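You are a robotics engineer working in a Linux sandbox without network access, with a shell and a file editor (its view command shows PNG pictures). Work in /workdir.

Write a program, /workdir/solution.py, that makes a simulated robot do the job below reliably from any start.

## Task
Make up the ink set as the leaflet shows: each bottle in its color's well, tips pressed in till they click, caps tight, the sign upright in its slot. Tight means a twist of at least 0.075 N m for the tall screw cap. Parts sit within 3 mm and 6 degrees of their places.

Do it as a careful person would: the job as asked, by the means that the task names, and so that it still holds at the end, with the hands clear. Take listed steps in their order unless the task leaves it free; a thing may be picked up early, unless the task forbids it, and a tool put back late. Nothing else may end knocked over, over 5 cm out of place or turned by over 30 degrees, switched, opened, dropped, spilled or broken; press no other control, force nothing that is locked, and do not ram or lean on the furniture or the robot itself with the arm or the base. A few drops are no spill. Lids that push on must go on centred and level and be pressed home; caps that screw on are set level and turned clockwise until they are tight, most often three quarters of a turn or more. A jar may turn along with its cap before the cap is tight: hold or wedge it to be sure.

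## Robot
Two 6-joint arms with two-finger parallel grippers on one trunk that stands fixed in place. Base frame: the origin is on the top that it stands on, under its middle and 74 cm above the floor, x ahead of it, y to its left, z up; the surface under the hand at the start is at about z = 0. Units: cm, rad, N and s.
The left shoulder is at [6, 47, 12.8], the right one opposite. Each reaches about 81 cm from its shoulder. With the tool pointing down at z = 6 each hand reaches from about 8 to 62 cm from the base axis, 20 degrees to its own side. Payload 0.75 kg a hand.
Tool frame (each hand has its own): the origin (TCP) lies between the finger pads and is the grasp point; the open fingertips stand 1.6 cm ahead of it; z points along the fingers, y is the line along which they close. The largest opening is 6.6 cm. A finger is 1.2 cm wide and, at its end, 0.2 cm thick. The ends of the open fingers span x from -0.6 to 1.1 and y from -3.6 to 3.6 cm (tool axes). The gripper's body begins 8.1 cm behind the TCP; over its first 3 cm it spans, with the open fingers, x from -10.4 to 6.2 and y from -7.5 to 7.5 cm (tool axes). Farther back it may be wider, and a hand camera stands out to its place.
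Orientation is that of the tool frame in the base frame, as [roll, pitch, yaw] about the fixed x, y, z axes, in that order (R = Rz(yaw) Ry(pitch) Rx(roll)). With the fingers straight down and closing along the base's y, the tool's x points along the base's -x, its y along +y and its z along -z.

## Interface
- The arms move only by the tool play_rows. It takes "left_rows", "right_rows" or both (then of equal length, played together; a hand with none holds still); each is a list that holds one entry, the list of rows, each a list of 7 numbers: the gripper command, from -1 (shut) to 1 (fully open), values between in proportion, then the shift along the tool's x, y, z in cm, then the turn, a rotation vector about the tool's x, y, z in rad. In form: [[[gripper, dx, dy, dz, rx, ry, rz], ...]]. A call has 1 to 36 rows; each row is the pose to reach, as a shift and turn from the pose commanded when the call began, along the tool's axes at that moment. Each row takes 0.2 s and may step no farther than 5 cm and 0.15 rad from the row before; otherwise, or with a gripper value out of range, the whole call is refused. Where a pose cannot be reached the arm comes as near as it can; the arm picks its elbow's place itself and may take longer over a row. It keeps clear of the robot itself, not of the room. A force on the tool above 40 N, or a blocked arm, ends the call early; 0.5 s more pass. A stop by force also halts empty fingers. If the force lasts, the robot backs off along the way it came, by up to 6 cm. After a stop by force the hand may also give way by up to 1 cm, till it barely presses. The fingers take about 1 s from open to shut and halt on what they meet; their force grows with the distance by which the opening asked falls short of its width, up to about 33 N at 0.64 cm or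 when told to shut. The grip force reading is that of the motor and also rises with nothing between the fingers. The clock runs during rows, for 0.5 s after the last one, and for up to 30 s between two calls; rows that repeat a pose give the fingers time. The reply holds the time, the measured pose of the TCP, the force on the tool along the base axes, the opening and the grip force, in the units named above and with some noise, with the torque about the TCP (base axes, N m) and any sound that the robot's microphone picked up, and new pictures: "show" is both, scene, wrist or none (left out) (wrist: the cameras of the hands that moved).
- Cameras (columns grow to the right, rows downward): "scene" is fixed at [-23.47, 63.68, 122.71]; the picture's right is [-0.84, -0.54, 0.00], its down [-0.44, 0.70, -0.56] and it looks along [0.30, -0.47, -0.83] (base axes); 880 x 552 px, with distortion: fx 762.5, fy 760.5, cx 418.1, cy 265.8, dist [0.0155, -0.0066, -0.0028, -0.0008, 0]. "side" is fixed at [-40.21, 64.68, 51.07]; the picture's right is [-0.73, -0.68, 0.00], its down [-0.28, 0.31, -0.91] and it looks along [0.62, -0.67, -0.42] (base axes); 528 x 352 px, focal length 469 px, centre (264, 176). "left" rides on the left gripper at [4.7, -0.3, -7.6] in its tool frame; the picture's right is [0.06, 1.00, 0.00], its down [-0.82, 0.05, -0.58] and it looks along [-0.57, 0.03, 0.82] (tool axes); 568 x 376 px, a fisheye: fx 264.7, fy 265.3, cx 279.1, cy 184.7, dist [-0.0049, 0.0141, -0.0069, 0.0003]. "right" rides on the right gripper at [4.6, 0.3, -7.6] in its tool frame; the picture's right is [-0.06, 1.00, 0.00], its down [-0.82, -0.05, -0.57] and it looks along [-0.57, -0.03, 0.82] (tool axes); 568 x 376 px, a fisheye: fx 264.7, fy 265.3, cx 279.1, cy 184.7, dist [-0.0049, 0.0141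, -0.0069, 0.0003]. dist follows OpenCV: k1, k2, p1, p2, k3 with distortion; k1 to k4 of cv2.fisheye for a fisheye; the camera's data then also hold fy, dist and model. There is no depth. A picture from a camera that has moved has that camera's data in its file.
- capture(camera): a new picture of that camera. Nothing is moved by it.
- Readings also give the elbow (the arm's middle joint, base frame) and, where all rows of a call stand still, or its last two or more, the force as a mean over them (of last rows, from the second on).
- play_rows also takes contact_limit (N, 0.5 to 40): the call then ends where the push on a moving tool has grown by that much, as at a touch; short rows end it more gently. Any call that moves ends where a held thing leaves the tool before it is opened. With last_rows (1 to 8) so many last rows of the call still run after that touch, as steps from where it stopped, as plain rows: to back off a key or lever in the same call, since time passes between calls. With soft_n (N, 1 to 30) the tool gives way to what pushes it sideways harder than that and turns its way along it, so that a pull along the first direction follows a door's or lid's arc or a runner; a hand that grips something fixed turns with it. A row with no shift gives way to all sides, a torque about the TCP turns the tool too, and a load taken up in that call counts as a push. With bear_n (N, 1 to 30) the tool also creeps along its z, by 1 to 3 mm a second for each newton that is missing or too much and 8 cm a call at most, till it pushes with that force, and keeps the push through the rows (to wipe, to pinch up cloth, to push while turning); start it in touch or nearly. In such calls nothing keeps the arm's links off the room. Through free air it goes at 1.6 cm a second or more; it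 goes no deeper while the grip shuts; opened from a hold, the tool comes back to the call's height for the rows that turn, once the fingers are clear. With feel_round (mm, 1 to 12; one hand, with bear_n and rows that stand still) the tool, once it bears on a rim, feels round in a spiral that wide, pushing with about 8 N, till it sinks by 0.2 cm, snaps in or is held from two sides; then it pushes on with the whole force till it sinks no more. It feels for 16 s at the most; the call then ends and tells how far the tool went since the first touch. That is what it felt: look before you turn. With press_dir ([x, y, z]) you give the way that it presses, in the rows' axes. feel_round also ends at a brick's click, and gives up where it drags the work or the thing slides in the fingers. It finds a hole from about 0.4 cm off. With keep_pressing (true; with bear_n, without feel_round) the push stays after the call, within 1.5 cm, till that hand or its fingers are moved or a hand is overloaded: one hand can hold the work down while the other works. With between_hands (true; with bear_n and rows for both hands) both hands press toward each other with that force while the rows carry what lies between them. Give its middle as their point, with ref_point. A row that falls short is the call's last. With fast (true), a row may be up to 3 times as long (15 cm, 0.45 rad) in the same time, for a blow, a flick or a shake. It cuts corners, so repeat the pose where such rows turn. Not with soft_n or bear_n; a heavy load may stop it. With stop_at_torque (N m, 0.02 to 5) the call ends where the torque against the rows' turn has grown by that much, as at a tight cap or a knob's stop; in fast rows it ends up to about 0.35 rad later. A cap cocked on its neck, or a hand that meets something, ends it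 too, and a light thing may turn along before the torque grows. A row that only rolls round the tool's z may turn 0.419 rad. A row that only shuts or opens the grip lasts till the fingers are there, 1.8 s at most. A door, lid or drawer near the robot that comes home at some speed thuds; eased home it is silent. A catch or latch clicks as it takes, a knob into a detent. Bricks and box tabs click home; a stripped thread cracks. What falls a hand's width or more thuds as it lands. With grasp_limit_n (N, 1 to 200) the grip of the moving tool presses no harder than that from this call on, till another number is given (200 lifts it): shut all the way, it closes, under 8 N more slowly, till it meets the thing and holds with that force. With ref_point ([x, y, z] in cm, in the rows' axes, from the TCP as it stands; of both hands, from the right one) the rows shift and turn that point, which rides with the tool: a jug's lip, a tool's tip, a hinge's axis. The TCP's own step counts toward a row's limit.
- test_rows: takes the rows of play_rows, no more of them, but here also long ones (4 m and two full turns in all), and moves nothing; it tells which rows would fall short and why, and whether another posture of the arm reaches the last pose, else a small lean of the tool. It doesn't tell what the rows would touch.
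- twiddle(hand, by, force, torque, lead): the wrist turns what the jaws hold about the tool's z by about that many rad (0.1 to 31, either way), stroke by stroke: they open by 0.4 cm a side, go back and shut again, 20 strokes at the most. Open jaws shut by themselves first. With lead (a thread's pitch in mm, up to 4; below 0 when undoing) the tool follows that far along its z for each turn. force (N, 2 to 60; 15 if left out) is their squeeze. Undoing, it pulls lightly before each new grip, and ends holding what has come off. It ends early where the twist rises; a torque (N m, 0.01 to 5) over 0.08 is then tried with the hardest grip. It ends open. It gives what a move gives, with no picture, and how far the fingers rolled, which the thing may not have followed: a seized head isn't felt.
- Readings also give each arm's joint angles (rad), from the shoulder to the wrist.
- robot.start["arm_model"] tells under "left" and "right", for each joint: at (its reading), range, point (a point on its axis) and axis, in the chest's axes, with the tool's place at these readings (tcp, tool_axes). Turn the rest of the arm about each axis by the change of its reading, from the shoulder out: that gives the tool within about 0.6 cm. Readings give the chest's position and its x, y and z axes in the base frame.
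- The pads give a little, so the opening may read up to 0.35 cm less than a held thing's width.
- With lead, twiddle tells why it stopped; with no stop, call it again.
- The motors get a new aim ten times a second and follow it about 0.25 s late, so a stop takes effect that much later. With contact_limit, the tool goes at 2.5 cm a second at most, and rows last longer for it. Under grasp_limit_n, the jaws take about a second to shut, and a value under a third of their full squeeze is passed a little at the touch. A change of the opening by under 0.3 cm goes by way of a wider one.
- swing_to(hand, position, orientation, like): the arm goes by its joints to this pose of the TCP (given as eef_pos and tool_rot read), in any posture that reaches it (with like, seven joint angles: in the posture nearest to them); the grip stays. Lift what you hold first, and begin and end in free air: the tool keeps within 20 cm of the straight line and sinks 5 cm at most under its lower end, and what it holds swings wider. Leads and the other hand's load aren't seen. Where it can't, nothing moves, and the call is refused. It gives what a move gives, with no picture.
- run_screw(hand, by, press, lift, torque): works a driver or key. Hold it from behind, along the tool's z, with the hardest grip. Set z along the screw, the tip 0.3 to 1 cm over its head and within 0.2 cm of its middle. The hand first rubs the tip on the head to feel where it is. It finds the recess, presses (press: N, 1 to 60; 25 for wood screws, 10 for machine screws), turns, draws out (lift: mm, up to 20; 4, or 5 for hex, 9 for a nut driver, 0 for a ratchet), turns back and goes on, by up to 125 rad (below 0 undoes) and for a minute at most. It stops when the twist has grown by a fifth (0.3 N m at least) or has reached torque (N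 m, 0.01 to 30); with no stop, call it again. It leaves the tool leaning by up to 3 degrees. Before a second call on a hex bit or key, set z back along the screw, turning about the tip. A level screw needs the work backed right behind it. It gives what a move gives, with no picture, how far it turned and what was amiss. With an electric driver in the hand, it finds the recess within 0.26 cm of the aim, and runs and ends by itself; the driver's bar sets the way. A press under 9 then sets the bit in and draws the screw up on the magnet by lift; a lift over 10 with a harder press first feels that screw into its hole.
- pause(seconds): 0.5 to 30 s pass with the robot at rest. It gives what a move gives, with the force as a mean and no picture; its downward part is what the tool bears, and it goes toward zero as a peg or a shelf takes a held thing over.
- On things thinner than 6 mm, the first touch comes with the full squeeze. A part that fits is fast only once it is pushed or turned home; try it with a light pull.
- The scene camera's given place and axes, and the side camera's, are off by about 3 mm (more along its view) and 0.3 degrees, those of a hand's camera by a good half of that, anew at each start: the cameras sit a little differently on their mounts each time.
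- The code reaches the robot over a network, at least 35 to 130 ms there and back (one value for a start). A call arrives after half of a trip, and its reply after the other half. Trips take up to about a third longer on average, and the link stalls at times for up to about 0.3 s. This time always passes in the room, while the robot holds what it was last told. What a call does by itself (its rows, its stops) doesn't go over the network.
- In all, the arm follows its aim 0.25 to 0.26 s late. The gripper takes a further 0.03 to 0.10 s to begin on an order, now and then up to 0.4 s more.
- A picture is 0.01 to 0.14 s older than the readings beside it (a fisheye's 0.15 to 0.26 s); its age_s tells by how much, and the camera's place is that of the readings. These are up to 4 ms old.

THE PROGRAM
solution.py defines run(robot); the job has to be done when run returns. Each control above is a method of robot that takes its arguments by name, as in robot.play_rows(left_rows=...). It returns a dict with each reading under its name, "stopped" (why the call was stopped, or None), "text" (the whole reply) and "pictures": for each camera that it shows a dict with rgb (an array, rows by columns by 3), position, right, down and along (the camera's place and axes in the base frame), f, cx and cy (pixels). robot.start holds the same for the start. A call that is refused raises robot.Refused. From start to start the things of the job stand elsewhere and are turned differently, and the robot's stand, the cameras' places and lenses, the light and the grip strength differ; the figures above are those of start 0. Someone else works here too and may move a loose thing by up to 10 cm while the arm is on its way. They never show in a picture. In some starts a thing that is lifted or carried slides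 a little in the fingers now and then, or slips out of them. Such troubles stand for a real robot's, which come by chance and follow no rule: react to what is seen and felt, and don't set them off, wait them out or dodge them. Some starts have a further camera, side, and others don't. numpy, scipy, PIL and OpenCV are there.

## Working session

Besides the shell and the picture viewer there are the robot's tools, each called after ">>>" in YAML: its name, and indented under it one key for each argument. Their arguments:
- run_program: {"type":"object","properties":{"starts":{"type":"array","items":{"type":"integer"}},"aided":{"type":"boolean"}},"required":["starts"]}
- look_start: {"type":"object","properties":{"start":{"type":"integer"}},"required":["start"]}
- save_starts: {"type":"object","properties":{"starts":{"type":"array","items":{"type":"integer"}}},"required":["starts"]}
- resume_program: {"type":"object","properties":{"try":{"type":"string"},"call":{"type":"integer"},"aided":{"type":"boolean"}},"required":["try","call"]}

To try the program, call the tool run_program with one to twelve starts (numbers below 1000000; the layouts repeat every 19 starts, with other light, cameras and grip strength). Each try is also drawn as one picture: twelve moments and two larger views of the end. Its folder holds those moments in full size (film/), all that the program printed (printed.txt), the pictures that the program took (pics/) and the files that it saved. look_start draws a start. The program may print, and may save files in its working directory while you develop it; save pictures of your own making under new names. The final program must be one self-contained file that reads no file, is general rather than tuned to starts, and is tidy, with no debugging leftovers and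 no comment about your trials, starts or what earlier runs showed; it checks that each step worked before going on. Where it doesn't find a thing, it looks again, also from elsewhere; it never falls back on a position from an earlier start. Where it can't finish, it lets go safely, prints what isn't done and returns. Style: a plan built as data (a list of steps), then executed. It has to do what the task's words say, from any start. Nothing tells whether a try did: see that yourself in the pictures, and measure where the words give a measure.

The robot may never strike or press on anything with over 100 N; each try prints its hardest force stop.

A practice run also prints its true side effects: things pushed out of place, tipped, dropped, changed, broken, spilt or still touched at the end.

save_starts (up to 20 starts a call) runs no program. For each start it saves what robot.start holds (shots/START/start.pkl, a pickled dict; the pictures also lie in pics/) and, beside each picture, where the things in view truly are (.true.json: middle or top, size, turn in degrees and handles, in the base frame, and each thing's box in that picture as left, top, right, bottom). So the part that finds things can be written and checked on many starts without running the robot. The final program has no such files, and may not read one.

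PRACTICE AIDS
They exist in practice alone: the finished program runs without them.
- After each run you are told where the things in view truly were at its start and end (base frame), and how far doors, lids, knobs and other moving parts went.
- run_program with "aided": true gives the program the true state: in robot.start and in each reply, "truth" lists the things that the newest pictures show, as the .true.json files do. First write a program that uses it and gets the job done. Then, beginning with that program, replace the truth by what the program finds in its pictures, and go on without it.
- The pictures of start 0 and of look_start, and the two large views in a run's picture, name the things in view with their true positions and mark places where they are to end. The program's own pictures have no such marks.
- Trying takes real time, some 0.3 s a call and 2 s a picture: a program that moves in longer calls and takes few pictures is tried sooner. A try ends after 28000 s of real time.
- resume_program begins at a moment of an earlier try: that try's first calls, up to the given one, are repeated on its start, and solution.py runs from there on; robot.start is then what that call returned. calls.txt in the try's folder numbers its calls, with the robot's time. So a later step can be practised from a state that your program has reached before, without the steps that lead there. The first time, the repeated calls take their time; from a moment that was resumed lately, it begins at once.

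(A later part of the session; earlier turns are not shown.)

```bash
cd /workdir/dev && cat src/p3_*.py src/p4_*.py
```

```text
# ---------------------------------------------------------------------------------------------
# Pictures: cameras, colours, and fitting a model's edges to them
# ---------------------------------------------------------------------------------------------

class View:
    """One picture with the pose of its camera."""

    def __init__(self, picture, pose, balance, solids=()):
        self.pose, self.solids = pose, list(solids)
        self.focal = np.array([picture["f"], picture.get("fy", picture["f"])], float)
        self.centre = np.array([picture["cx"], picture["cy"]], float)
        self.fisheye = picture.get("model") == "fisheye"
        self.dist = np.array(picture.get("dist", np.zeros(5)), float)
        self.image = cv2.GaussianBlur((picture["rgb"] * balance).astype(np.float32), (0, 0), 0.8)
        self.free = np.ones(self.image.shape[:2], np.float32)
        if self.fisheye:
            rows, columns = np.indices(self.free.shape)
            self.free[np.hypot(columns - self.centre[0], rows - self.centre[1]) > 1.06 * self.focal[0]] = 0

    @property
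    def eye(self):
        return self.pose[:3, 3]

    def grain(self):
        """Direction of the edge at each pixel as a doubled angle, with a length that fades for faint edges."""
        dx, dy = (cv2.Sobel(self.image, -1, *order, scale=1 / 8) for order in ((1, 0), (0, 1)))
        xx, yy, xy = (dx * dx).sum(-1), (dy * dy).sum(-1), (dx * dy).sum(-1)
        noise = 4 + 6 * np.percentile((xx + yy)[self.free > 0], 30)
        return np.dstack([xx - yy, 2 * xy]) / (xx + yy + np.float32(noise))[..., None]

    def project(self, points):
        x, y, z = np.moveaxis((np.asarray(points, float) - self.eye) @ self.pose[:3, :3], -1, 0)
        k = self.dist
        if self.fisheye:
            radius = np.hypot(x, y) + 1e-9
            angle = np.arctan2(radius, z)
            gain = angle * np.polyval([*k[3::-1], 1], angle ** 2) / radius
            flat = x * gain, y * gain
        else:
            x, y = np.clip([x / np.maximum(z, 1), y / np.maximum(z, 1)], -1.5, 1.5)
            r2 = x * x + y * y
            gain = np.polyval([k[4], k[1], k[0], 1], r2)
            flat = (x * gain + 2 * k[2] * x * y + k[3] * (r2 + 2 * x * x),
                    y * gain + 2 * k[3] * x * y + k[2] * (r2 + 2 * y * y))
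        return np.stack(flat, -1) * self.focal + self.centre

    def scale(self, points):
        """Pixels per cm at these points."""
        return self.focal[0] / np.linalg.norm(points - self.eye, axis=-1)

    def blockers(self, others):
        solids = self.solids + list(others)
        return Obstacles(solids) if solids else None

    def sees(self, points, blockers):
        seen = sample(self.free, self.project(points)) > 0.9
        if blockers:
            seen[seen] = ~blockers.hide(self.eye, points[seen])
        return seen

    def whiten(self):
        """Take out the camera's colour cast by the white of the tray.  Gives the gains used."""
        lanes = [(x, y) for x in (-6.3, 0) for y in np.arange(-10, 10.1, 0.5)]
        lanes += [(x, y) for y in (-9.8, -3.5, 3.5, 9.8) for x in np.arange(-6.5, 6.1, 0.5)]
        colours = sample(self.image, self.project(np.c_[lanes, np.full(len(lanes), TRAY_Z)]))
        colours = colours[is_pale(colours) & (colours.min(1) > 70) & (colours.max(1) < 245)]
        white = np.median(colours, axis=0) if len(colours) > 15 else np.ones(3)
        self.image *= white.mean() / white
        return white.mean() / white

    def cover(self, outline):
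        """Rule out the part of the picture within a closed line of points."""
        dense = np.vstack([np.linspace(a, b, 12) for a, b in zip(outline, np.roll(outline, -1, 0))])
        polygon = [np.round(self.project(dense)).astype(np.int32)]
        cv2.fillPoly(self.free, polygon, 0)
        cv2.polylines(self.free, polygon, True, 0, 3)


def camera_pose(picture):
    u, _, v = np.linalg.svd(np.array([picture["right"], picture["down"], picture["along"]], float).T)
    pose = shift(*picture["position"])
    pose[:3, :3] = u @ v
    return pose


def sample(image, pixels):
    """Values of an image at fractional pixels of any array shape; zero outside it."""
    count, width = pixels.size // 2, 512
    grid = np.zeros((count // width + 1, width, 2), np.float32)
    grid.reshape(-1, 2)[:count] = pixels.reshape(-1, 2)
    values = cv2.remap(image, grid, None, cv2.INTER_LINEAR)
    return values.reshape((-1,) + image.shape[2:])[:count].reshape(pixels.shape[:-1] + image.shape[2:])


def to_hsv(rgb):
    row = np.ascontiguousarray(rgb, np.float32).reshape(1, -1, 3)
    hsv = cv2.cvtColor(row, cv2.COLOR_RGB2HSV) if row.size else row
    return np.moveaxis(hsv.reshape(rgb.shape), -1, 0)


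def has_hue(rgb, hue, width, saturation):
    h, s, v = to_hsv(rgb)
    return (np.abs(wrapped(h - hue, 360)) < width) & (s > saturation) & (v > 20)


def hue_direction(hue):
    rgb = cv2.cvtColor(np.float32([[[hue, 1, 1]]]), cv2.COLOR_HSV2RGB).ravel()
    return unit(rgb - rgb.mean())


def is_pale(rgb):
    return (rgb.min(-1) > 0.68 * rgb.max(-1)) & (rgb.max(-1) > 50)


def is_grey(rgb):
    return rgb.min(-1) > 0.56 * rgb.max(-1)


def is_wood(rgb):
    return has_hue(rgb, 35, 13, 0.22) & (rgb[..., 0] > 50)


def is_table(rgb):
    return (rgb[..., 2] > np.maximum(0.88 * rgb[..., 0], 50)) & (rgb[..., 2] < 1.6 * rgb[..., 0])


def is_dark(rgb):
    return rgb.max(-1) < 100


def is_anything(rgb):
    return rgb.max(-1) > 0


# Points on a model's edges with their outward directions, the colour direction in which the inside
# exceeds the outside, and tests for the colours on the two sides.
Edges = namedtuple("Edges", "points normals contrast inside outside")
Fit = namedtuple("Fit", "pose covariance found share")
LIGHTER, BLUER = unit([1, 1, 1]), unit([-0.8, 0, 1])
ANY_CHANGE = unit([v for v in itertools.product((-1, 0, 1), repeat=3) if any(v)])


def edge_normals(points, along, outward, eye):
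    normals = unit(np.cross(along, points - eye))
    return normals * np.sign((normals * outward).sum(-1))[:, None]


def find_edges(view, edges, pixels, directions, reach):
    """For each point, whether a fitting edge lies within reach pixels of it, and how far out."""
    span = np.ceil(reach.max()) + 3
    steps = np.arange(-span, span + 0.1, 0.5)
    line = pixels[:, None] + directions[:, None] * steps[:, None]
    colours, free = sample(view.image, line), sample(view.free, line) > 0.9
    drop = ((colours[:, :-2] - colours[:, 2:]) @ np.atleast_2d(edges.contrast).T).max(-1)
    before, peak, after = drop[:, 4:-6], drop[:, 5:-5], drop[:, 6:-4]
    offsets = steps[6:-6]
    good = (peak > 2.5) & (peak >= before) & (peak >= after) & (np.abs(offsets) <= reach[:, None])
    good &= edges.inside(colours[:, 2:-10]) & edges.outside(colours[:, 12:]) & free[:, 4:-8] & free[:, 10:-2]
    best = np.arange(len(pixels)), (good * peak * np.exp(-(offsets / reach[:, None]) ** 2)).argmax(1)
    bend = before[best] - 2 * peak[best] + after[best]
    return good[best], offsets[best[1]] + 0.25 * (before[best] - after[best]) / np.minimum(bend, -1e-6)


def fit_pose(views, model, pose, pivot, spread, others=(), narrowing=(1, 0.6, 0.35, 0.15, 0.05)):
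    """Move a pose until the model's edges lie on those of the pictures.

    model(eye) gives the edges seen from a point, both in the model's frame.  The columns of spread
    are the independent twists about the pivot by which the pose is likely to be off.
    """
    anchor = shift(*pivot)
    carried = inverse(anchor) @ pose
    amounts = np.zeros(spread.shape[1])
    information = prior = np.eye(len(amounts))
    found = visible = 0
    sights = [(view, view.blockers(others)) for view in views]
    for share in narrowing:
        rows, offsets, reaches, visible = [np.zeros((0, len(amounts)))], [[]], [[]], 0
        middle = pivot + spread[:3] @ amounts
        for view, blockers in sights:
            for edges in model(apply(inverse(pose), view.eye)):
                points, normals = apply(pose, edges.points), edges.normals @ pose[:3, :3].T
                pixels = view.project(points)
                seen = view.sees(points, blockers)
                if not seen.any():
                    continue
                points, normals, pixels = points[seen], normals[seen], pixels[seen]
                slope = (view.project(points + 0.01 * normals) - pixels) / 0.01
                row = np.c_[normals, np.cross(points - middle, normals)] @ spread
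                row *= np.linalg.norm(slope, axis=1)[:, None]
                reach = 1.8 + share * np.minimum(2.5 * np.linalg.norm(row, axis=1), 14)
                good, offset = find_edges(view, edges, pixels, unit(slope), reach)
                rows.append(row[good])
                offsets.append(offset[good])
                reaches.append(reach[good])
                visible += len(points)
        rows, reaches = np.vstack(rows), np.concatenate(reaches)
        goals = np.concatenate(offsets) + rows @ amounts
        for softness in (0.6, 0.4, 0.3, 0.3, 0.3):
            weighted = rows.T / (1 + ((goals - rows @ amounts) / (softness * reaches)) ** 2) ** 2
            information = prior + weighted @ rows
            amounts = np.linalg.solve(information, weighted @ goals)
        found = int((np.abs(goals - rows @ amounts) < 1.2).sum())
        pose = nudged(anchor, spread @ amounts) @ carried
    return Fit(pose, spread @ np.linalg.solve(information, spread.T), found, found / max(visible, 1))


def rectangle_edges(eye, corners, bottom, top, step, facing=1):
    """Outline of an upright block, or with facing = -1 of an upright shaft, as points and normals."""
    points, normals = [], []
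    for axis, end in itertools.product((0, 1), (0, 1)):
        low, high = corners[:, 1 - axis]
        along, outward = np.eye(3)[1 - axis], np.eye(3)[axis] * (2 * end - 1) * facing
        ahead = (eye[axis] - corners[end, axis]) * outward[axis]
        line = np.outer(np.linspace(low + 0.35, high - 0.35, int((high - low) / step)), along)
        line[:, axis], line[:, 2] = corners[end, axis], bottom if ahead > 0 else top
        wall = ahead * (top - bottom) / ((line - eye) ** 2).sum(1)
        line = line[(wall < 0.002) | (wall > 0.018)]  # a sliver of wall blurs its two edges into one
        points.append(line)
        normals.append(edge_normals(line, along, outward, eye))
    return np.vstack(points), np.vstack(normals)


def station_edges(eye):
    edges = [Edges(*rectangle_edges(eye, TRAY, BOARD_Z, TRAY_Z, 0.7), BLUER, is_pale, is_wood),
             Edges(*rectangle_edges(eye, BOARD, 0, BOARD_Z, 1.0), unit([1, 0, -1]), is_wood, is_table)]
    for colour in COLOURS.values():
        def painted(rgb, colour=colour):
            return has_hue(rgb, colour.hue, colour.width, 0.4)
        outlines = [rectangle_edges(eye, np.add(colour.well, [[-half], [half]]), TRAY_Z, WELL_Z, 0.45, facing)
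                    for half, facing in ((WELL_OUTSIDE, 1), (WELL_INSIDE, -1))]
        edges.append(Edges(*map(np.vstack, zip(*outlines)), hue_direction(colour.hue), painted, is_pale))
    return edges


def best_well_match(view, poses):
    """Of many guesses at the tray's pose, the one that puts the rims on their colours, and how well."""
    rim = np.array([(x, y, 0) for x, y in itertools.product((-1.7, 0, 1.7), repeat=2) if x or y])
    scores = np.zeros(len(poses))
    for colour in COLOURS.values():
        paint = has_hue(view.image, colour.hue, colour.width, 0.58 if colour.hue < 60 else 0.42)
        paint = cv2.GaussianBlur(paint.astype(np.float32), (0, 0), 2.5)
        points = np.einsum("nij,pj->npi", poses[:, :3, :3], rim + (*colour.well, WELL_Z)) + poses[:, None, :3, 3]
        scores += np.sqrt(sample(paint, view.project(points)).mean(1)) / len(COLOURS)
    return poses[scores.argmax()], scores.max()


# The outline of a finger as the hand's camera sees it, y counted from the finger's pad.
FINGER_OUTLINE = np.array([[1.92, 2.86, -4.0], [0.9, 0, 1.63], [-0.137, 0, 1.638], [-2.478, 0.592, -5.5]])
FINGER_ROOT = np.array([[-3.2, 0.3, -5.6], [-4, 0.3, -7.5], [-4, 9, -9.5], [2.7, 9, -8.5], [2.75, 7, -4.2], [2.75, 3.1, -4.6]])


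def finger_edges(opening):
    def model(eye):
        points, normals = [], []
        for side in (-1, 1):
            corners = (FINGER_OUTLINE + Y * opening / 2) * (1, side, 1)
            spans = np.linspace(0.35, 0.95, 12), np.linspace(0.25, 0.75, 6), np.linspace(0.05, 0.85, 14)
            for start, end, span in zip(corners, corners[1:], spans):
                line = start + np.outer(span, end - start)
                points.append(line)
                normals.append(edge_normals(line, end - start, line - corners.mean(0), eye))
        return [Edges(np.vstack(points), np.vstack(normals), -LIGHTER, is_dark, is_anything)]
    return model


def ring_edges(eye, radius, z, facing=1):
    points = circle(radius, z, int(10 + 22 * radius))
    outward = unit(points * (1, 1, 0)) * facing
    return points, edge_normals(points, np.cross(Z, outward), outward, eye)


def meets_profile(profile, eye, points):
    """Whether the lines of sight through these points meet a round body."""
    rays = points[:, None] + unit(points - eye)[:, None] * np.arange(-4, 4, 0.15)[:, None]
    radii, heights = np.transpose(profile)
    return (np.hypot(rays[..., 0], rays[..., 1]) < np.interp(rays[..., 2], heights, radii, 0, 0)).any(1)


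def profile_edges(profile, eye):
    """Outline of a round body as points and normals."""
    corners = np.array(profile, float)
    faces = unit(np.diff(corners, axis=0)[:, ::-1] * (1, -1))
    points, normals = [], []
    for start, end, (out, up), before in zip(corners[1:], corners[2:], faces[1:], faces):
        if before[0] * up - before[1] * out > 0:
            ring = circle(*start, int(10 + 22 * start[0]))
            radial = unit(ring * (1, 1, 0))
            below, above = radial * before[0] + Z * before[1], radial * out + Z * up
            rim = ((eye - ring) * below).sum(1) * ((eye - ring) * above).sum(1) < 0
            points.append(ring[rim])
            normals.append(edge_normals(ring, np.cross(Z, radial), below + above, eye)[rim])
        cosine = (start[0] - up * (eye[2] - start[1]) / (out + 1e-9)) / (np.hypot(*eye[:2]) + 1e-9)
        for angle in heading(eye) + np.arccos(cosine) * np.array([-1, 1]) if abs(cosine) < 1 else ():
            axes = np.array([[np.cos(angle), np.sin(angle), 0], Z])
            count = round(np.linalg.norm(np.cross((end - start) @ axes, unit(eye))) / 0.22)
            points.append((start + np.outer((np.arange(count) + 0.5) / max(count, 1), end - start)) @ axes)
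            normals.append(np.tile((out, up) @ axes, (count, 1)))
    points, normals = np.vstack(points), np.vstack(normals)
    clear = ~meets_profile(profile, eye, points + 0.08 * normals)
    return points[clear], normals[clear]


def box_edges(low, high, eye, step=0.25):
    """Outline of a block as points and normals."""
    bounds = np.array([low, high], float)
    front = np.array([eye < bounds[0], eye > bounds[1]])
    points, normals = [], []
    for axis, first, second in itertools.product(range(3), (0, 1), (0, 1)):
        a, b = (axis + 1) % 3, (axis + 2) % 3
        if front[first, a] != front[second, b]:
            along = np.eye(3)[axis]
            count = int(np.linalg.norm(np.cross(along, unit(eye - bounds.mean(0)))) * (high[axis] - low[axis]) / step)
            line = np.outer(np.linspace(low[axis], high[axis], count + 2)[1:-1], along)
            line[:, a], line[:, b] = bounds[first, a], bounds[second, b]
            points.append(line)
            normals.append(edge_normals(line, along, line - bounds.mean(0), eye))
    return np.vstack(points), np.vstack(normals)


def tip_edges(eye):
    outlines = [profile_edges(TIP.profile, eye)]
    if unit(eye)[2] > 0.3:
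        outlines.append(profile_edges([(0, 2.0), *TIP.profile[-3:]], eye))  # the nozzle before the collar
    return [Edges(*map(np.vstack, zip(*outlines)), ANY_CHANGE, is_grey, is_anything)]


def cap_edges(eye):
    return [Edges(*profile_edges(CAP.profile, eye), -LIGHTER, is_dark, is_anything)]


def bottle_edges(colour):
    def inked(rgb):
        return has_hue(rgb, colour.hue, colour.width + 4, 0.3)

    def model(eye):
        tint = hue_direction(colour.hue)
        points, normals = box_edges((-1.27, -1.27, 0.15), (1.27, 1.27, 3.9), eye)
        clear = ~meets_profile([(1.2, 4.4), (0.9, 4.9), (0.9, 6.2)], eye, points + 0.1 * normals)
        edges = [Edges(points[clear], normals[clear], [tint, unit(tint - LIGHTER)], inked, is_anything),
                 Edges(*profile_edges(BOTTLE.profile, eye), ANY_CHANGE, is_grey, is_anything)]
        if unit(eye - Z * BOTTLE.height)[2] > 0.4:
            edges.append(Edges(*ring_edges(eye, 0.57, BOTTLE.height, -1), LIGHTER, is_grey, is_anything))
        for face in (turn(Z * spin) for spin in QUARTER_TURNS):
            own_eye = eye @ face[:3, :3]
            if unit(own_eye - (1.4, 0, 3.2))[0] > 0.25:
                points, normals = box_edges((1.4, -1.07, 2.63), (1.4, 1.07, 3.85), own_eye)
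                edges.append(Edges(apply(face, points), apply(face, normals), [LIGHTER, -tint], is_grey, is_anything))
        return edges
    return model


def sign_edges(eye):
    points, normals = box_edges((-4, -0.15, 0), (4, 0.15, SIGN.height), eye)
    return [Edges(points, normals, -LIGHTER, is_dark, is_anything)]


# ---------------------------------------------------------------------------------------------
# Finding parts
# ---------------------------------------------------------------------------------------------

def relative_change(inside, outside):
    return (inside - outside) / (np.maximum(inside, outside).mean(-1, keepdims=True) + 25)


def cap_contrast(inside, outside):
    return np.clip(-relative_change(inside, outside).mean(-1) / 0.45, 0, 1) * is_dark(inside) * is_plain(inside)


def tip_contrast(inside, outside):
    change = relative_change(inside, outside)
    return np.clip(np.maximum(change.mean(-1) / 0.15, (change[..., 2] - change[..., 0]) / 0.2), 0, 1) * is_white(inside)


def bottle_contrast(colour):
    def contrast(inside, outside):
        hue, saturation, _ = to_hsv(inside)
        inked = (np.abs(wrapped(hue - colour.hue, 360)) < colour.width) * np.clip(saturation / 0.2 - 1.2, 0, 1)
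        return np.clip(np.linalg.norm(relative_change(inside, outside), axis=-1) / 0.3, 0, 1) * inked
    return contrast


def is_white(rgb):
    return is_pale(rgb) & (rgb[..., 2] > 0.82 * rgb[..., 0])


def is_plain(rgb):
    return np.ptp(rgb, axis=-1) < 12 + 0.3 * rgb.max(-1)


class Part:
    """One thing of the set: how it looks, and where it is while that is known."""

    def __init__(self, name, kind, edges, contrast, sure):
        self.name, self.kind, self.edges, self.contrast, self.sure = name, kind, edges, contrast, sure
        self.pose = self.lost_at = None
        self.fitted, self.turned = False, 0.0

    @property
    def middle(self):
        return middle_of(self.kind, self.pose)


def blob_scores(views, part, cells, others):
    """For each spot, how well something of the part's size and colour, with edges all round, stands out there."""
    points = np.c_[cells, floor_height(cells) + part.kind.radius + 0.3]
    totals, weights = np.zeros((2, len(cells))), np.full(len(cells), 4.0)
    for view in views:
        seen = np.flatnonzero(view.scale(points) > 4)
        seen = seen[view.sees(points[seen], view.blockers(others))]
        pixels, scale = view.project(points[seen])[:, None], view.scale(points[seen])
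        spokes = part.kind.radius * scale[:, None, None] * circle(1, 0, 12)[:, :2]
        inside = sample(view.image, pixels + 0.4 * spokes[:, ::2]).mean(1, keepdims=True)
        contrast = part.contrast(inside, sample(view.image, pixels + 1.8 * spokes))
        grain = sample(view.grain, pixels + spokes)
        totals[0, seen] += scale * np.sort(np.minimum(contrast[:, :6], contrast[:, 6:]))[:, :4].mean(1)
        totals[1, seen] += scale * (np.linalg.norm(grain, axis=-1).mean(1) - np.linalg.norm(grain.mean(1), axis=-1))
        weights[seen] += scale
    return (totals / weights).prod(0)


def outline_scores(views, model, pose, offsets, others):
    """How well a model's outline shows with the pose shifted by each offset, and how much of it is in sight."""
    total, weight = np.zeros(len(offsets)), 0.0
    for view in views:
        outlines, blockers = model(apply(inverse(pose), view.eye)), view.blockers(others)
        worth = min(view.scale(pose[:3, 3]), 20) / sum(len(edges.points) for edges in outlines)
        for edges in outlines:
            points, normals = apply(pose, edges.points), edges.normals @ pose[:3, :3].T
            seen = view.sees(points, blockers)
            points, normals = points[seen], normals[seen]
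            outward = unit(view.project(points + 0.01 * normals) - view.project(points))
            doubled = np.c_[outward[:, 0] ** 2 - outward[:, 1] ** 2, 2 * outward.prod(1)]
            pixels = view.project(points + offsets[:, None])
            match = (sample(view.grain, pixels) * doubled).sum(-1)
            total += worth * np.where(edges.inside(sample(view.image, pixels - 2 * outward)), match, 0).sum(1)
            weight += worth * len(points)
    return total / (weight + 2), weight


def flat_grid(reach_x, reach_y, step):
    return np.array(list(itertools.product(*(np.arange(-reach, reach + step / 2, step) for reach in (reach_x, reach_y, 0)))))


Sighting = namedtuple("Sighting", "pose score weight")


def middle_of(kind, pose):
    return apply(pose, Z * kind.height / 2)


def best_near(views, part, pose, pivot, turns, offsets, others, toll=0.2):
    """The best of a pose's shifted and then turned variants.  The farther off one is, the better it has to fit."""
    choices = []
    for vector in turns:
        swing = shift(*pivot) @ turn(vector) @ shift(*-pivot)
        scores = outline_scores(views, part.edges, swing @ pose, offsets @ swing[:3, :3].T, others)[0]
        scores -= toll * np.hypot(np.linalg.norm(offsets, axis=1), 4 * np.linalg.norm(vector))
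        choices.append((scores.max(), swing @ shift(*offsets[scores.argmax()]) @ pose))
    return max(choices, key=lambda choice: choice[0])[1]


def rated(views, part, pose, others):
    scores, weight = outline_scores(views, part.edges, pose, np.zeros((1, 3)), others)
    return Sighting(pose, scores[0], weight)


def right_way_round(views, pose, others):
    """A cap's pose with its foot at the open end, which looks pitch black."""
    evidence = 0.0
    for view, (z, outward) in itertools.product(views, ((0, -1), (CAP.height, 1))):
        end = apply(pose, circle(0.4, z, 8))
        if outward * unit(view.eye - end[0]) @ pose[:3, 2] > 0.4 and view.sees(end, view.blockers(others)).all():
            inside, around = (np.median(sample(view.image, view.project(points))) + 1 for points in (end, end[0] + circle(4, 0)))
            evidence += outward * np.clip(np.log(inside / around / 0.085), -1, 1) * max(view.scale(end[0]) - 8, 0)
    return pose if evidence >= 0 else pose @ shift(z=CAP.height) @ turn(X * np.pi)


def refined(views, part, pose, others, doubt=0.3):
    """Fit a part that rests within about this distance of a pose."""
    if part.kind is SIGN:
        pivot, spread = pose[:3, 3], [0.08, 0.1, 0.03, 0.003, 0.015, 0.012]
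        turns, offsets = np.outer(np.arange(-0.14, 0.15, 0.02), Y), flat_grid(0, 0.3, 0.1)
    else:
        pivot, spread = middle_of(part.kind, pose), [0.06, 0.06, 0.03, 0, 0, 0.04]
        yaws = [0] if is_upright(pose) and part.kind is not BOTTLE else np.linspace(-0.4, 0.4, 5) * doubt
        turns, offsets = np.outer(yaws, Z), flat_grid(doubt, doubt, 0.06)
    guess = best_near(views, part, pose, pivot, turns, offsets, others)
    pose = fit_pose(views, part.edges, guess, pivot, np.diag(spread), others).pose
    return rated(views, part, right_way_round(views, pose, others) if part.kind is CAP else pose, others)


def fit_in_hand(views, part, pose, tool, others):
    """Fit a part that the tool holds about at this pose."""
    spread = np.kron(np.eye(2), tool[:3, :3]) * [0.07, 0.015, 0.07, 0.002, 0.02, 0.002]
    return rated(views, part, fit_pose(views, part.edges, pose, apply(tool, part.kind.pad), spread, others).pose, others)


def slid_in_hand(views, part, pose, tool, others):
    """Fit a held part that may have slid and turned between the pads."""
    turns = np.outer(np.linspace(-1.4, 1.4, 15) / part.kind.height, tool[:3, 1])
    offsets = flat_grid(0.8, 0.8, 0.08)[:, :2] @ tool[:3, [0, 2]].T
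    return fit_in_hand(views, part, best_near(views, part, pose, apply(tool, part.kind.pad), turns, offsets, others), tool, others)


def examine(views, part, spot, others):
    """The resting pose near a spot in which the part fits the pictures best."""
    kind, found = part.kind, []
    point = np.array([*spot, floor_height(spot) + kind.radius])
    views = [view for view in views if view.sees(point[None], view.blockers(others))[0]]
    views = sorted(views, key=lambda view: -view.scale(point))[:5]
    ways = [(standing(*spot), 4 if kind is BOTTLE else 1, kind.radius),
            (lying(kind, *spot, 0), 8 if kind is CAP else 16, kind.height / 2)]
    for (pose, count, reach), level in itertools.product(ways, np.unique(floor_height(point + circle(1.2, 0)))):
        guess = best_near(views[:3], part, raised(pose, level - floor_height(spot)), point, np.outer(ANY_TURN[:count], Z),
                          flat_grid(reach + 0.3, kind.radius, kind.radius / 5), others, toll=0)
        found.append(refined(views, part, guess, others))
    return max(found, key=lambda sighting: sighting.score)


def peaks(scores, cells, apart, least):
    scores = scores.copy()
    while scores.max(initial=0) > least:
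        best = cells[scores.argmax()]
        yield best, scores.max()
        scores[np.linalg.norm(cells - best, axis=1) < apart] = 0


def clear_of(solids, cells, margin):
    points = np.c_[cells, floor_height(cells) + 0.4]
    return cells[np.all([Obstacles([solid]).distances(points)[0] > margin for solid in solids], axis=0)]


def sightings(views, part, cells, others, count):
    """The likeliest resting poses of a part on these cells, best first, scored by outline and blob together."""
    cells, found = clear_of(others, cells, 0.7 * part.kind.radius), []
    for spot, blob in itertools.islice(peaks(blob_scores(views, part, cells, others), cells, 2.5, 0.02), count):
        sighting = examine(views, part, spot, others)
        found.append(sighting._replace(score=sighting.score + blob / 2))
    return sorted(found, key=lambda sighting: -sighting.score)
```

```bash
cd /workdir/dev && cat src/p5_*.py src/p6_*.py
```

```text
# ---------------------------------------------------------------------------------------------
# An arm: kinematics, self-calibration, and moves that allow for the joints' friction
# ---------------------------------------------------------------------------------------------

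WAIST, SHOULDER, ELBOW, FOREARM, WRIST, ROLL = range(6)
UPPER_ARM, FOREARM_LENGTH, HAND_LENGTH = (5.955, 0, 30.0), 30.0, 19.97
JOINT_LOW = np.array([-1.2, -1.3, 0.31, -2.0, 0.25, -2.9])
JOINT_HIGH = np.array([2.4, 1.25, 2.9, 2.0, 2.18, 2.9])
STIFFNESS = np.array([43, 265, 227, 10.4, 37, 10.4])  # N m per rad
HOME = np.array([0.1, -0.45, 1.9, 0, 1.6, 0])
JOINT = np.eye(6)
WIDEST = 6.6

# How far the true arm is likely to differ from its readings: the six joints' zeros, the place of its
# foot, the place and turn of its tool, and the sag of shoulder and elbow.
ERROR_SPREAD = np.r_[[0.02, 0.012, 0.012, 0.05, 0.05, 0.04], [0.8, 0.8, 0.4], [0.12] * 3, [0.003] * 3, [0.012] * 2]
POSE_NOISE = np.r_[[0.04] * 3, [0.002] * 3]

# The hand in the tool frame.  A finger is given by cuts across it: z, x from and to, and y from and to,
# counted from its pad.  Behind the fingers come the rail, the two cameras and the body.
FINGER = np.array([[1.63, -0.2, 0.92, 0, 0.25], [0.9, -0.45, 1.1, 0.03, 0.5], [0, -0.75, 1.35, 0.12, 0.95],
                   [-1, -1.1, 1.6, 0.2, 1.45], [-2, -1.45, 1.9, 0.3, 1.9], [-3, -1.8, 2.2, 0.3, 2.4],
                   [-4, -2.15, 2.5, 0.3, 2.9], [-5, -2.5, 2.8, 0.3, 3.6], [-6.2, -2.6, 2.8, 0.3, 3.6]])
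HAND_BLOCKS = [((-2, -7.5, -10), (2.6, 7.5, -7)), ((3.5, -1.4, -9.5), (6.2, 1.4, -7)),
               ((-11.3, -2.5, -13), (-4, 2.5, -8.1)), ((-4, -2.8, -22), (2.2, 2.8, -10))]


def skin(low, high, step=1.4):
    grid = np.array(list(itertools.product(*(np.linspace(a, b, int((b - a) / step) + 2) for a, b in zip(low, high)))))
    return grid[((grid == low) | (grid == high)).any(1)]


HAND_POINTS = np.vstack([skin(*corners) for corners in HAND_BLOCKS])
FINGER_POINTS = np.unique(np.vstack([skin((x0, y0, z), (x1, y1, z), 1.0) for z, x0, x1, y0, y1 in FINGER]), axis=0)


def both_fingers(points, opening):
    return [(points + Y * opening / 2) * (1, side, 1) for side in (-1, 1)]


class Trouble(Exception):
    """A step has not worked out."""


class Arm:
    def __init__(self, robot, side):
        self.robot, self.side, self.base = robot, side, np.eye(4)
        self.part = self.gripped = self.held = None  # what is held; its pose in the tool frame as taken, and as last seen
        self.sign = 1 if side == "right" else -1
        self.shoulder = np.add(robot.start["arm_model"][side]["point"][1], robot.start["chest position"])
        self.errors, self.covariance = np.zeros(len(ERROR_SPREAD)), np.diag(ERROR_SPREAD ** 2)
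        self.balance = np.ones(3)
        self.asked_opening, self.clicks = WIDEST, 0
        self.note(robot.start)
        self.aim = self.easy_aim()
        self.mount = inverse(self.nominal(self.q)) @ camera_pose(robot.start["pictures"][side])

    # Kinematics

    def links(self, q):
        """Frames of the elbow, the wrist and the tool in the robot's base frame."""
        elbow = shift(*self.shoulder) @ turn(Z * self.sign * q[WAIST]) @ turn(Y * q[SHOULDER]) @ shift(*UPPER_ARM)
        wrist = elbow @ turn(Y * q[ELBOW]) @ shift(z=FOREARM_LENGTH)
        tool = wrist @ turn(Z * self.sign * q[FOREARM]) @ turn(Y * q[WRIST]) @ turn(Z * self.sign * q[ROLL])
        return elbow, wrist, tool @ shift(z=HAND_LENGTH)

    def nominal(self, q):
        return self.links(q)[2]

    def tool_at(self, q, errors=None):
        """Where the tool truly is in the world at these joint readings."""
        e = self.errors if errors is None else errors
        angles = q + e[:6]
        forearm = np.sin(q[SHOULDER] + q[ELBOW])
        angles[SHOULDER] += e[15] * (np.sin(q[SHOULDER] + 0.2) + 0.6 * forearm - 1)
        angles[ELBOW] += e[16] * (forearm - 1)
        return self.base @ shift(*e[6:9]) @ self.nominal(angles) @ shift(*e[9:12]) @ turn(e[12:15])

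    @property
    def tool(self):
        return self.tool_at(self.q)

    def foot(self):
        place = self.base @ shift(*self.shoulder[:2]) @ shift(*self.errors[6:8])
        return [post(10.5, 0, 1.5, place), post(7.5, 0, 8, place), post(5, 0, 15, place)]

    def limbs(self):
        elbow, wrist, _ = (apply(self.base, frame[:3, 3]) for frame in self.links(self.q))
        return [rod(apply(self.base, self.shoulder), elbow, 6), rod(elbow, wrist, 5)]

    def hand(self):
        return [block((-11.5, -7.5, -14), (6.5, 7.5, -6), self.tool), block((-4, -6, -23), (3, 6, 2), self.tool)]

    def nominal_joints(self, pose):
        x, y, z = pose[:3, 3] - HAND_LENGTH * pose[:3, 2] - self.shoulder
        upper, crook = np.linalg.norm(UPPER_ARM), np.arctan2(UPPER_ARM[0], UPPER_ARM[2])
        cosine = (x * x + y * y + z * z - upper ** 2 - FOREARM_LENGTH ** 2) / (2 * upper * FOREARM_LENGTH)
        bend, bearing = np.arccos(np.clip(cosine, -1, 1)), np.arctan2(y, x)
        slope = np.arctan2(np.hypot(x, y), z)
        slope -= np.arctan2(FOREARM_LENGTH * np.sin(bend), upper + FOREARM_LENGTH * np.cos(bend))
        m = (turn(Z * bearing) @ turn(Y * (slope + bend))).T @ pose
        return np.array([self.sign * bearing, slope - crook, bend + crook, self.sign * np.arctan2(m[1, 2], m[0, 2]),
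                         np.arccos(np.clip(m[2, 2], -1, 1)), self.sign * np.arctan2(m[2, 1], -m[2, 0])])

    def joints_for(self, tool, margin=0.0):
        """The joint readings that truly bring the tool to this pose, or None if it is out of reach."""
        q = self.nominal_joints(inverse(self.base @ shift(*self.errors[6:9])) @ tool
                                @ inverse(shift(*self.errors[9:12]) @ turn(self.errors[12:15]))) - self.errors[:6]
        forearm = np.sin(q[SHOULDER] + q[ELBOW])
        q[ELBOW] -= self.errors[16] * (forearm - 1)
        q[SHOULDER] -= self.errors[15] * (np.sin(q[SHOULDER] + 0.2) + 0.6 * forearm - 1)
        inside = (q > JOINT_LOW + margin).all() and (q < JOINT_HIGH - margin).all()
        return q if inside else None

    def reach(self, tool):
        q = self.joints_for(tool)
        if q is None:
            raise Trouble(f"the {self.side} hand does not reach there")
        return q

    def swung(self, q, height):
        """Joint readings with the tool that much higher by the shoulder alone."""
        return q - JOINT[SHOULDER] * height / np.linalg.norm(self.nominal(q)[:2, 3] - self.shoulder[:2])

    def lifted(self, q, height):
        """Joint readings with the tool that much higher: straight up, unless the arm is at full stretch."""
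        straight = self.joints_for(raised(self.tool_at(q), height))
        return straight if straight is not None and min(straight[ELBOW], q[ELBOW]) > 0.5 else self.swung(q, height)

    # Moves

    @staticmethod
    def slack(q):
        """By how much each joint rests beyond its aim after it has moved up, and down, in angle."""
        stretch = np.sin(q[SHOULDER] + 0.2) + np.sin(q[SHOULDER] + q[ELBOW])
        return np.array([[-2.7, 8 * stretch - 10, 1, -3, -4, -3], [2.7, 22 * stretch + 6, 15, 3, 4, 3]]) / 1000

    def note(self, reply):
        """Take in a reply.  The tool's pose is read more finely than the joints, so it refines them."""
        self.reply = reply
        self.clicks += "snap" in str(reply.get("heard"))
        self.opening = reply[f"{self.side}_opening"]
        coarse = np.delete(reply[f"{self.side}_joint angles"], 2)
        pose = shift(*reply[f"{self.side}_eef_pos"])
        pose[:3, :3] = Rotation.from_euler("xyz", reply[f"{self.side}_tool_rot"]).as_matrix()
        weights = np.repeat([1 / 0.008, 1 / 0.0004], 3)
        rows = pose_jacobian(self.nominal, coarse) * weights[:, None]
        miss = twist_between(self.nominal(coarse), pose) * weights
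        self.q = coarse + np.linalg.solve(rows.T @ rows + np.eye(6) / 0.001 ** 2, rows.T @ miss)

    def play(self, aims, rest=0, show=None, **options):
        """Send the motors through these aims.  Tells whether the robot went all the way."""
        steps, last = [], self.aim
        for aim in aims:
            twist = twist_between(self.nominal(last), self.nominal(aim))
            count = max(np.linalg.norm(twist[:3]) / 4.6, np.linalg.norm(twist[3:]) / 0.142)
            if not np.any((aim - last)[:ROLL]):
                count = abs(aim - last)[ROLL] / 0.4
            steps += list(np.linspace(last, aim, int(count) + 2)[1:])
            last = aim
        steps += [last] * rest
        while steps:
            batch, steps = steps[:36], steps[36:]
            origin = inverse(self.nominal(self.aim))
            moves = [origin @ self.nominal(aim) for aim in batch]
            rows = [np.r_[2 * self.asked_opening / WIDEST - 1, move[:3, 3], rotvec(move)].tolist() for move in moves]
            if show and not steps:
                options["show"] = show
            reply = self.robot.play_rows(**{f"{self.side}_rows": [rows]}, **options)
            self.aim = batch[-1]
            self.note(reply)
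            if reply["stopped"] or any("out of reach" in key for key in reply):
                self.aim = self.q
                return False
        return True

    def easy_aim(self):
        """The aim at which the joints stay where they are and push on nothing."""
        return self.q - self.slack(self.q).mean(0)

    def relax(self):
        self.play([self.easy_aim()])

    def aims_for(self, path):
        aims, last, aim = [], self.q, self.aim
        for q in path:
            rising, falling = self.slack(q)
            aim = np.where(q > last + 1e-6, q - rising, np.where(q < last - 1e-6, q - falling, aim))
            aims.append(aim)
            last = q
        return aims

    def follow(self, path, rest=1):
        """Move through these joint readings in free air, and learn from where the joints come to rest."""
        aims = self.aims_for(path)
        driven = aims[-1] != self.aim
        if not self.play(aims, rest):
            raise Trouble(f"the {self.side} arm was stopped on its way")
        miss = self.q - path[-1]
        TRACE("  follow", self.side, len(path), miss * 1000, twist_between(self.tool_at(path[-1]), self.tool)[:3] * 10)
        self.aim = self.aim + driven * (miss - 0.6 * np.clip(miss, -0.006, 0.006))

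    def rise(self, height):
        self.follow(self.line_to(self.lifted(self.q, height), step=1.5))

    def settle(self, goal, point, within, leeway=0.1):
        """Come down to a pose from a little above it, so that this point of the tool is in its place.

        The shoulder lowers it and the hand's joints, which move most finely, line it up.  Friction keeps
        the other joints where they are.
        """
        joints = JOINT[[FOREARM, WRIST, SHOULDER]]
        for attempt in range(12):
            miss = twist_between(self.tool @ shift(*point), goal @ shift(*point))
            slopes = pose_jacobian(lambda q: self.tool_at(q) @ shift(*point), self.q)[:3] @ joints.T
            height, sideways = -miss[2], np.linalg.norm(miss[:3] - slopes[:, 2] * miss[2] / slopes[2, 2])
            astray = sideways > within * (1 + attempt / 12)
            TRACE("  settle", miss * np.repeat([10, 57], 3), round(sideways * 10, 1))
            if attempt < 3 and (sideways > 0.45 or np.linalg.norm(miss[3:]) > 0.04 or height < -2 * leeway):
                self.follow(self.line_to(self.swung(self.reach(goal), max(height, 0.4)), step=0.7))
            elif astray or height > leeway:
                change = np.linalg.solve(slopes, miss[:3])[:2]
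                change *= astray * (np.abs(change) * np.linalg.norm(slopes[:, :2], axis=0) > within / 2)
                drop = min(0.8 * height, max(0.3, 0.45 * height)) * (height > leeway)
                self.follow([self.swung(self.q + change @ joints[:2], -drop)])
            else:
                break

    def push(self, depth, force):
        """Go on down by the shoulder until the tool has sunk that deep, bears with that force, or something clicks."""
        start, top, clicks = self.q, self.tool[2, 3], self.clicks
        give = -pose_jacobian(self.tool_at, start)[2] / 100 / STIFFNESS  # rad of aim for each newton
        origin = np.where(JOINT[SHOULDER], self.aims_for([self.swung(start, -0.01)])[0], self.easy_aim())
        bearing = 0.0
        for down in itertools.count(0.3, 0.4):
            asked = (self.swung(start, -down) - start)[SHOULDER]
            went = self.play([origin + np.where(JOINT[SHOULDER], asked, (bearing + 1) * give + 0.6 * (start - self.q))])
            bearing = max((asked - (self.q - start)[SHOULDER]) / give[SHOULDER], 0)
            TRACE("  push", round(top - self.tool[2, 3], 2), "N", round(bearing, 1), (self.q - start) * 1000, self.tool[:2, 3], self.reply[self.side + "_wrist_force"], self.opening)
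            if not went or top - self.tool[2, 3] > depth or bearing > force or self.clicks > clicks:
                break

    def line_to(self, goal, start=None, step=3.0):
        """Joint readings along the joints' straight way to a goal."""
        start = self.q if start is None else start
        poses = [self.nominal(q) for q in np.linspace(start, goal, 5)]
        twists = np.array([twist_between(*pair) for pair in zip(poses, poses[1:])])
        length = max(np.linalg.norm(twists[:, :3], axis=1).max() / step, np.linalg.norm(twists[:, 3:], axis=1).max() / 0.135)
        return list(np.linspace(start, goal, int(4 * length) + 2)[1:])

    def set_jaws(self, opening, **options):
        self.asked_opening = float(np.clip(opening, 0, WIDEST))
        return self.play([self.aim], **options)

    # The hand's camera

    def calibrate_mount(self, picture):
        """Find how the camera sits on its mount from where the empty fingers show."""
        view = View(picture, self.mount, self.balance)
        fit = fit_pose([view], finger_edges(self.opening), np.eye(4), np.zeros(3), np.eye(6)[:, :3] * 0.17)
        if fit.share > 0.5:
            self.mount = inverse(fit.pose) @ self.mount
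        return fit.share > 0.5

    def view(self, picture, solids, others):
        """Place a picture by the station's edges in it, which also refines the arm's calibration."""
        slopes = pose_jacobian(lambda errors: self.tool_at(self.q, errors) @ self.mount, self.errors)
        doubt = slopes @ self.covariance @ slopes.T + np.diag(POSE_NOISE ** 2)
        expected = self.tool @ self.mount
        view = View(picture, expected, self.balance, solids)
        for outline in both_fingers(np.vstack([FINGER_OUTLINE, FINGER_ROOT]), self.opening):
            view.cover(apply(self.tool, outline))
        if np.trace(doubt[3:, 3:]) > 0.03 ** 2:
            angles = np.radians(np.arange(-9, 9.1, 1.0))
            guesses = np.array([nudged(self.tool, np.r_[0, 0, 0, spin]) @ inverse(self.tool)
                                for spin in itertools.product(angles, angles, angles[::2])])
            view.pose = inverse(best_well_match(view, guesses)[0]) @ expected
            self.balance = self.balance * view.whiten()
        fit = fit_pose([view], station_edges, np.eye(4), view.eye, np.linalg.cholesky(doubt), others)
        view.pose = inverse(fit.pose) @ view.pose
        gain = self.covariance @ slopes.T @ np.linalg.inv(doubt)
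        self.errors = self.errors + gain @ twist_between(expected, view.pose)
        self.covariance = self.covariance - gain @ (doubt - fit.covariance) @ gain.T
        TRACE("  view", self.side, fit.found, round(fit.share, 2), twist_between(self.tool, view.pose @ inverse(self.mount)) * np.repeat([1, 57], 3), twist_between(expected, view.pose) * np.repeat([1, 57], 3))
        return view


# ---------------------------------------------------------------------------------------------
# Choosing grips
# ---------------------------------------------------------------------------------------------

TILT_STEP = np.radians(7.5)
TILTS = [TILT_STEP * count for count in sorted(range(-19, 20), key=abs)]

# A hold is a part's pose, spun so that the grip applies to it.  A move takes a part from one hold to another.
Hold = namedtuple("Hold", "cost pose")
Move = namedtuple("Move", "cost arm grip source target")


def grip_pose(kind, tilt):
    """The tool in a part's frame, with the fingers at this angle to its axis."""
    return shift(z=kind.grip + 0.25 * abs(np.sin(2 * tilt))) @ pointing_down(0, tilt) @ inverse(shift(*kind.pad))


def jaws_for(kind):
    return 3.0 if kind is SIGN else 2 * kind.radius + 1.5


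def arm_room(arm, q):
    """How far the arm stays from the walls and the mast, and the bracket on its hand from its own forearm."""
    elbow, wrist, tool = arm.links(q)
    forearm = np.linspace(elbow[:3, 3], wrist[:3, 3], 8)
    bends = apply(arm.base, [apply(elbow, -X * UPPER_ARM[0]), *forearm])
    bracket = apply(tool, box_corners(*HAND_BLOCKS[2]))
    return min(Obstacles(WALLS).clearance(bends, 9) - 3.5, Obstacles(MAST).clearance(forearm, 9) - 4,
               Obstacles([rod(forearm[0], forearm[-1], 3)]).clearance(bracket))


class NoGrip(Trouble):
    """A part cannot be gripped where it is."""


class GripPlanner:
    def __init__(self, arms, kind, solids, failed):
        self.arms, self.kind, self.failed = arms, kind, failed
        self.things, self.floors = Obstacles(solids), Obstacles(FLOORS)
        self.known = {}

    def strain(self, arm, tool):
        """How awkward this pose of the open hand is; infinite if it is out of reach or has no room."""
        q = arm.joints_for(tool, 0.06) if tool[2, 2] < -0.45 else None
        if q is None or q[ELBOW] < 0.45:
            return np.inf
        body = apply(tool, HAND_POINTS)
        fingers = apply(tool, np.vstack(both_fingers(FINGER_POINTS, jaws_for(self.kind))))
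        if self.floors.clearance(fingers) < 0.03 or self.floors.clearance(body) < 0.5 or arm_room(arm, q) < 2:
            return np.inf
        room = min(self.things.clearance(fingers, 1.5), self.things.clearance(body, 2.0) - 0.5)
        if room < 0.2:
            return np.inf
        repeats = sum(np.linalg.norm(twist_between(old, tool) / np.repeat([2, 0.45], 3)) < 1 for old in self.failed)
        return (2 * repeats + 0.4 / room + 0.6 / (q[ELBOW] - 0.2) + 2 * max(0, 0.7 - q[WRIST]) + max(0, q[ELBOW] - 2.4)
                + 0.1 * abs(q[FOREARM]) + 0.02 * q[ROLL] ** 2)

    def hold(self, arm, pose, tilt):
        key = arm.side, pose.tobytes(), tilt
            spun = [pose @ turn(Z * spin) for spin in self.kind.spins]
            self.known[key] = cheapest(Hold(self.strain(arm, one @ grip_pose(self.kind, tilt)), one)
                                       for one in spun if abs(one[2, 1]) < 0.25)

    def move(self, source, target, steepest):
        best = None
        for tilt, arm in itertools.product(TILTS, self.arms):
            cost = 1.2 * abs(tilt) + tilt ** 2 if target[2, 2] > 0.9 else 0.1 * abs(np.cos(tilt))
            if abs(tilt) <= steepest and not (best and best.cost < cost + 0.5):
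                first = self.hold(arm, source, tilt)
                second = first and self.hold(arm, target, tilt)
                if second:
                    cost += first.cost + second.cost
                    best = cheapest([best, Move(cost, arm, grip_pose(self.kind, tilt), first.pose, second.pose)])
        return best

    def first_move(self, source, goal, spots):
        """The first move on the shortest way to a goal, which may set the part down on free spots meanwhile."""
        upright = [standing(*spot) for spot in spots]
        fallen = [lying(self.kind, *spot, yaw) for spot in spots for yaw in ANY_TURN[::2]]
        for stops in itertools.chain([()], zip(upright + fallen), itertools.product(fallen, upright)):
            moves = []
            for start, end in zip((source, *stops), (*stops, goal)):
                moves.append(all(moves) and self.move(start, end, 0.7 if end is goal else np.pi))
            if all(moves):
                return moves[0], not stops
        raise NoGrip(f"there is no room to grip the {self.kind.name}")


def cheapest(choices):
    return min((choice for choice in choices if choice and choice.cost < np.inf), key=lambda choice: choice.cost, default=None)
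```

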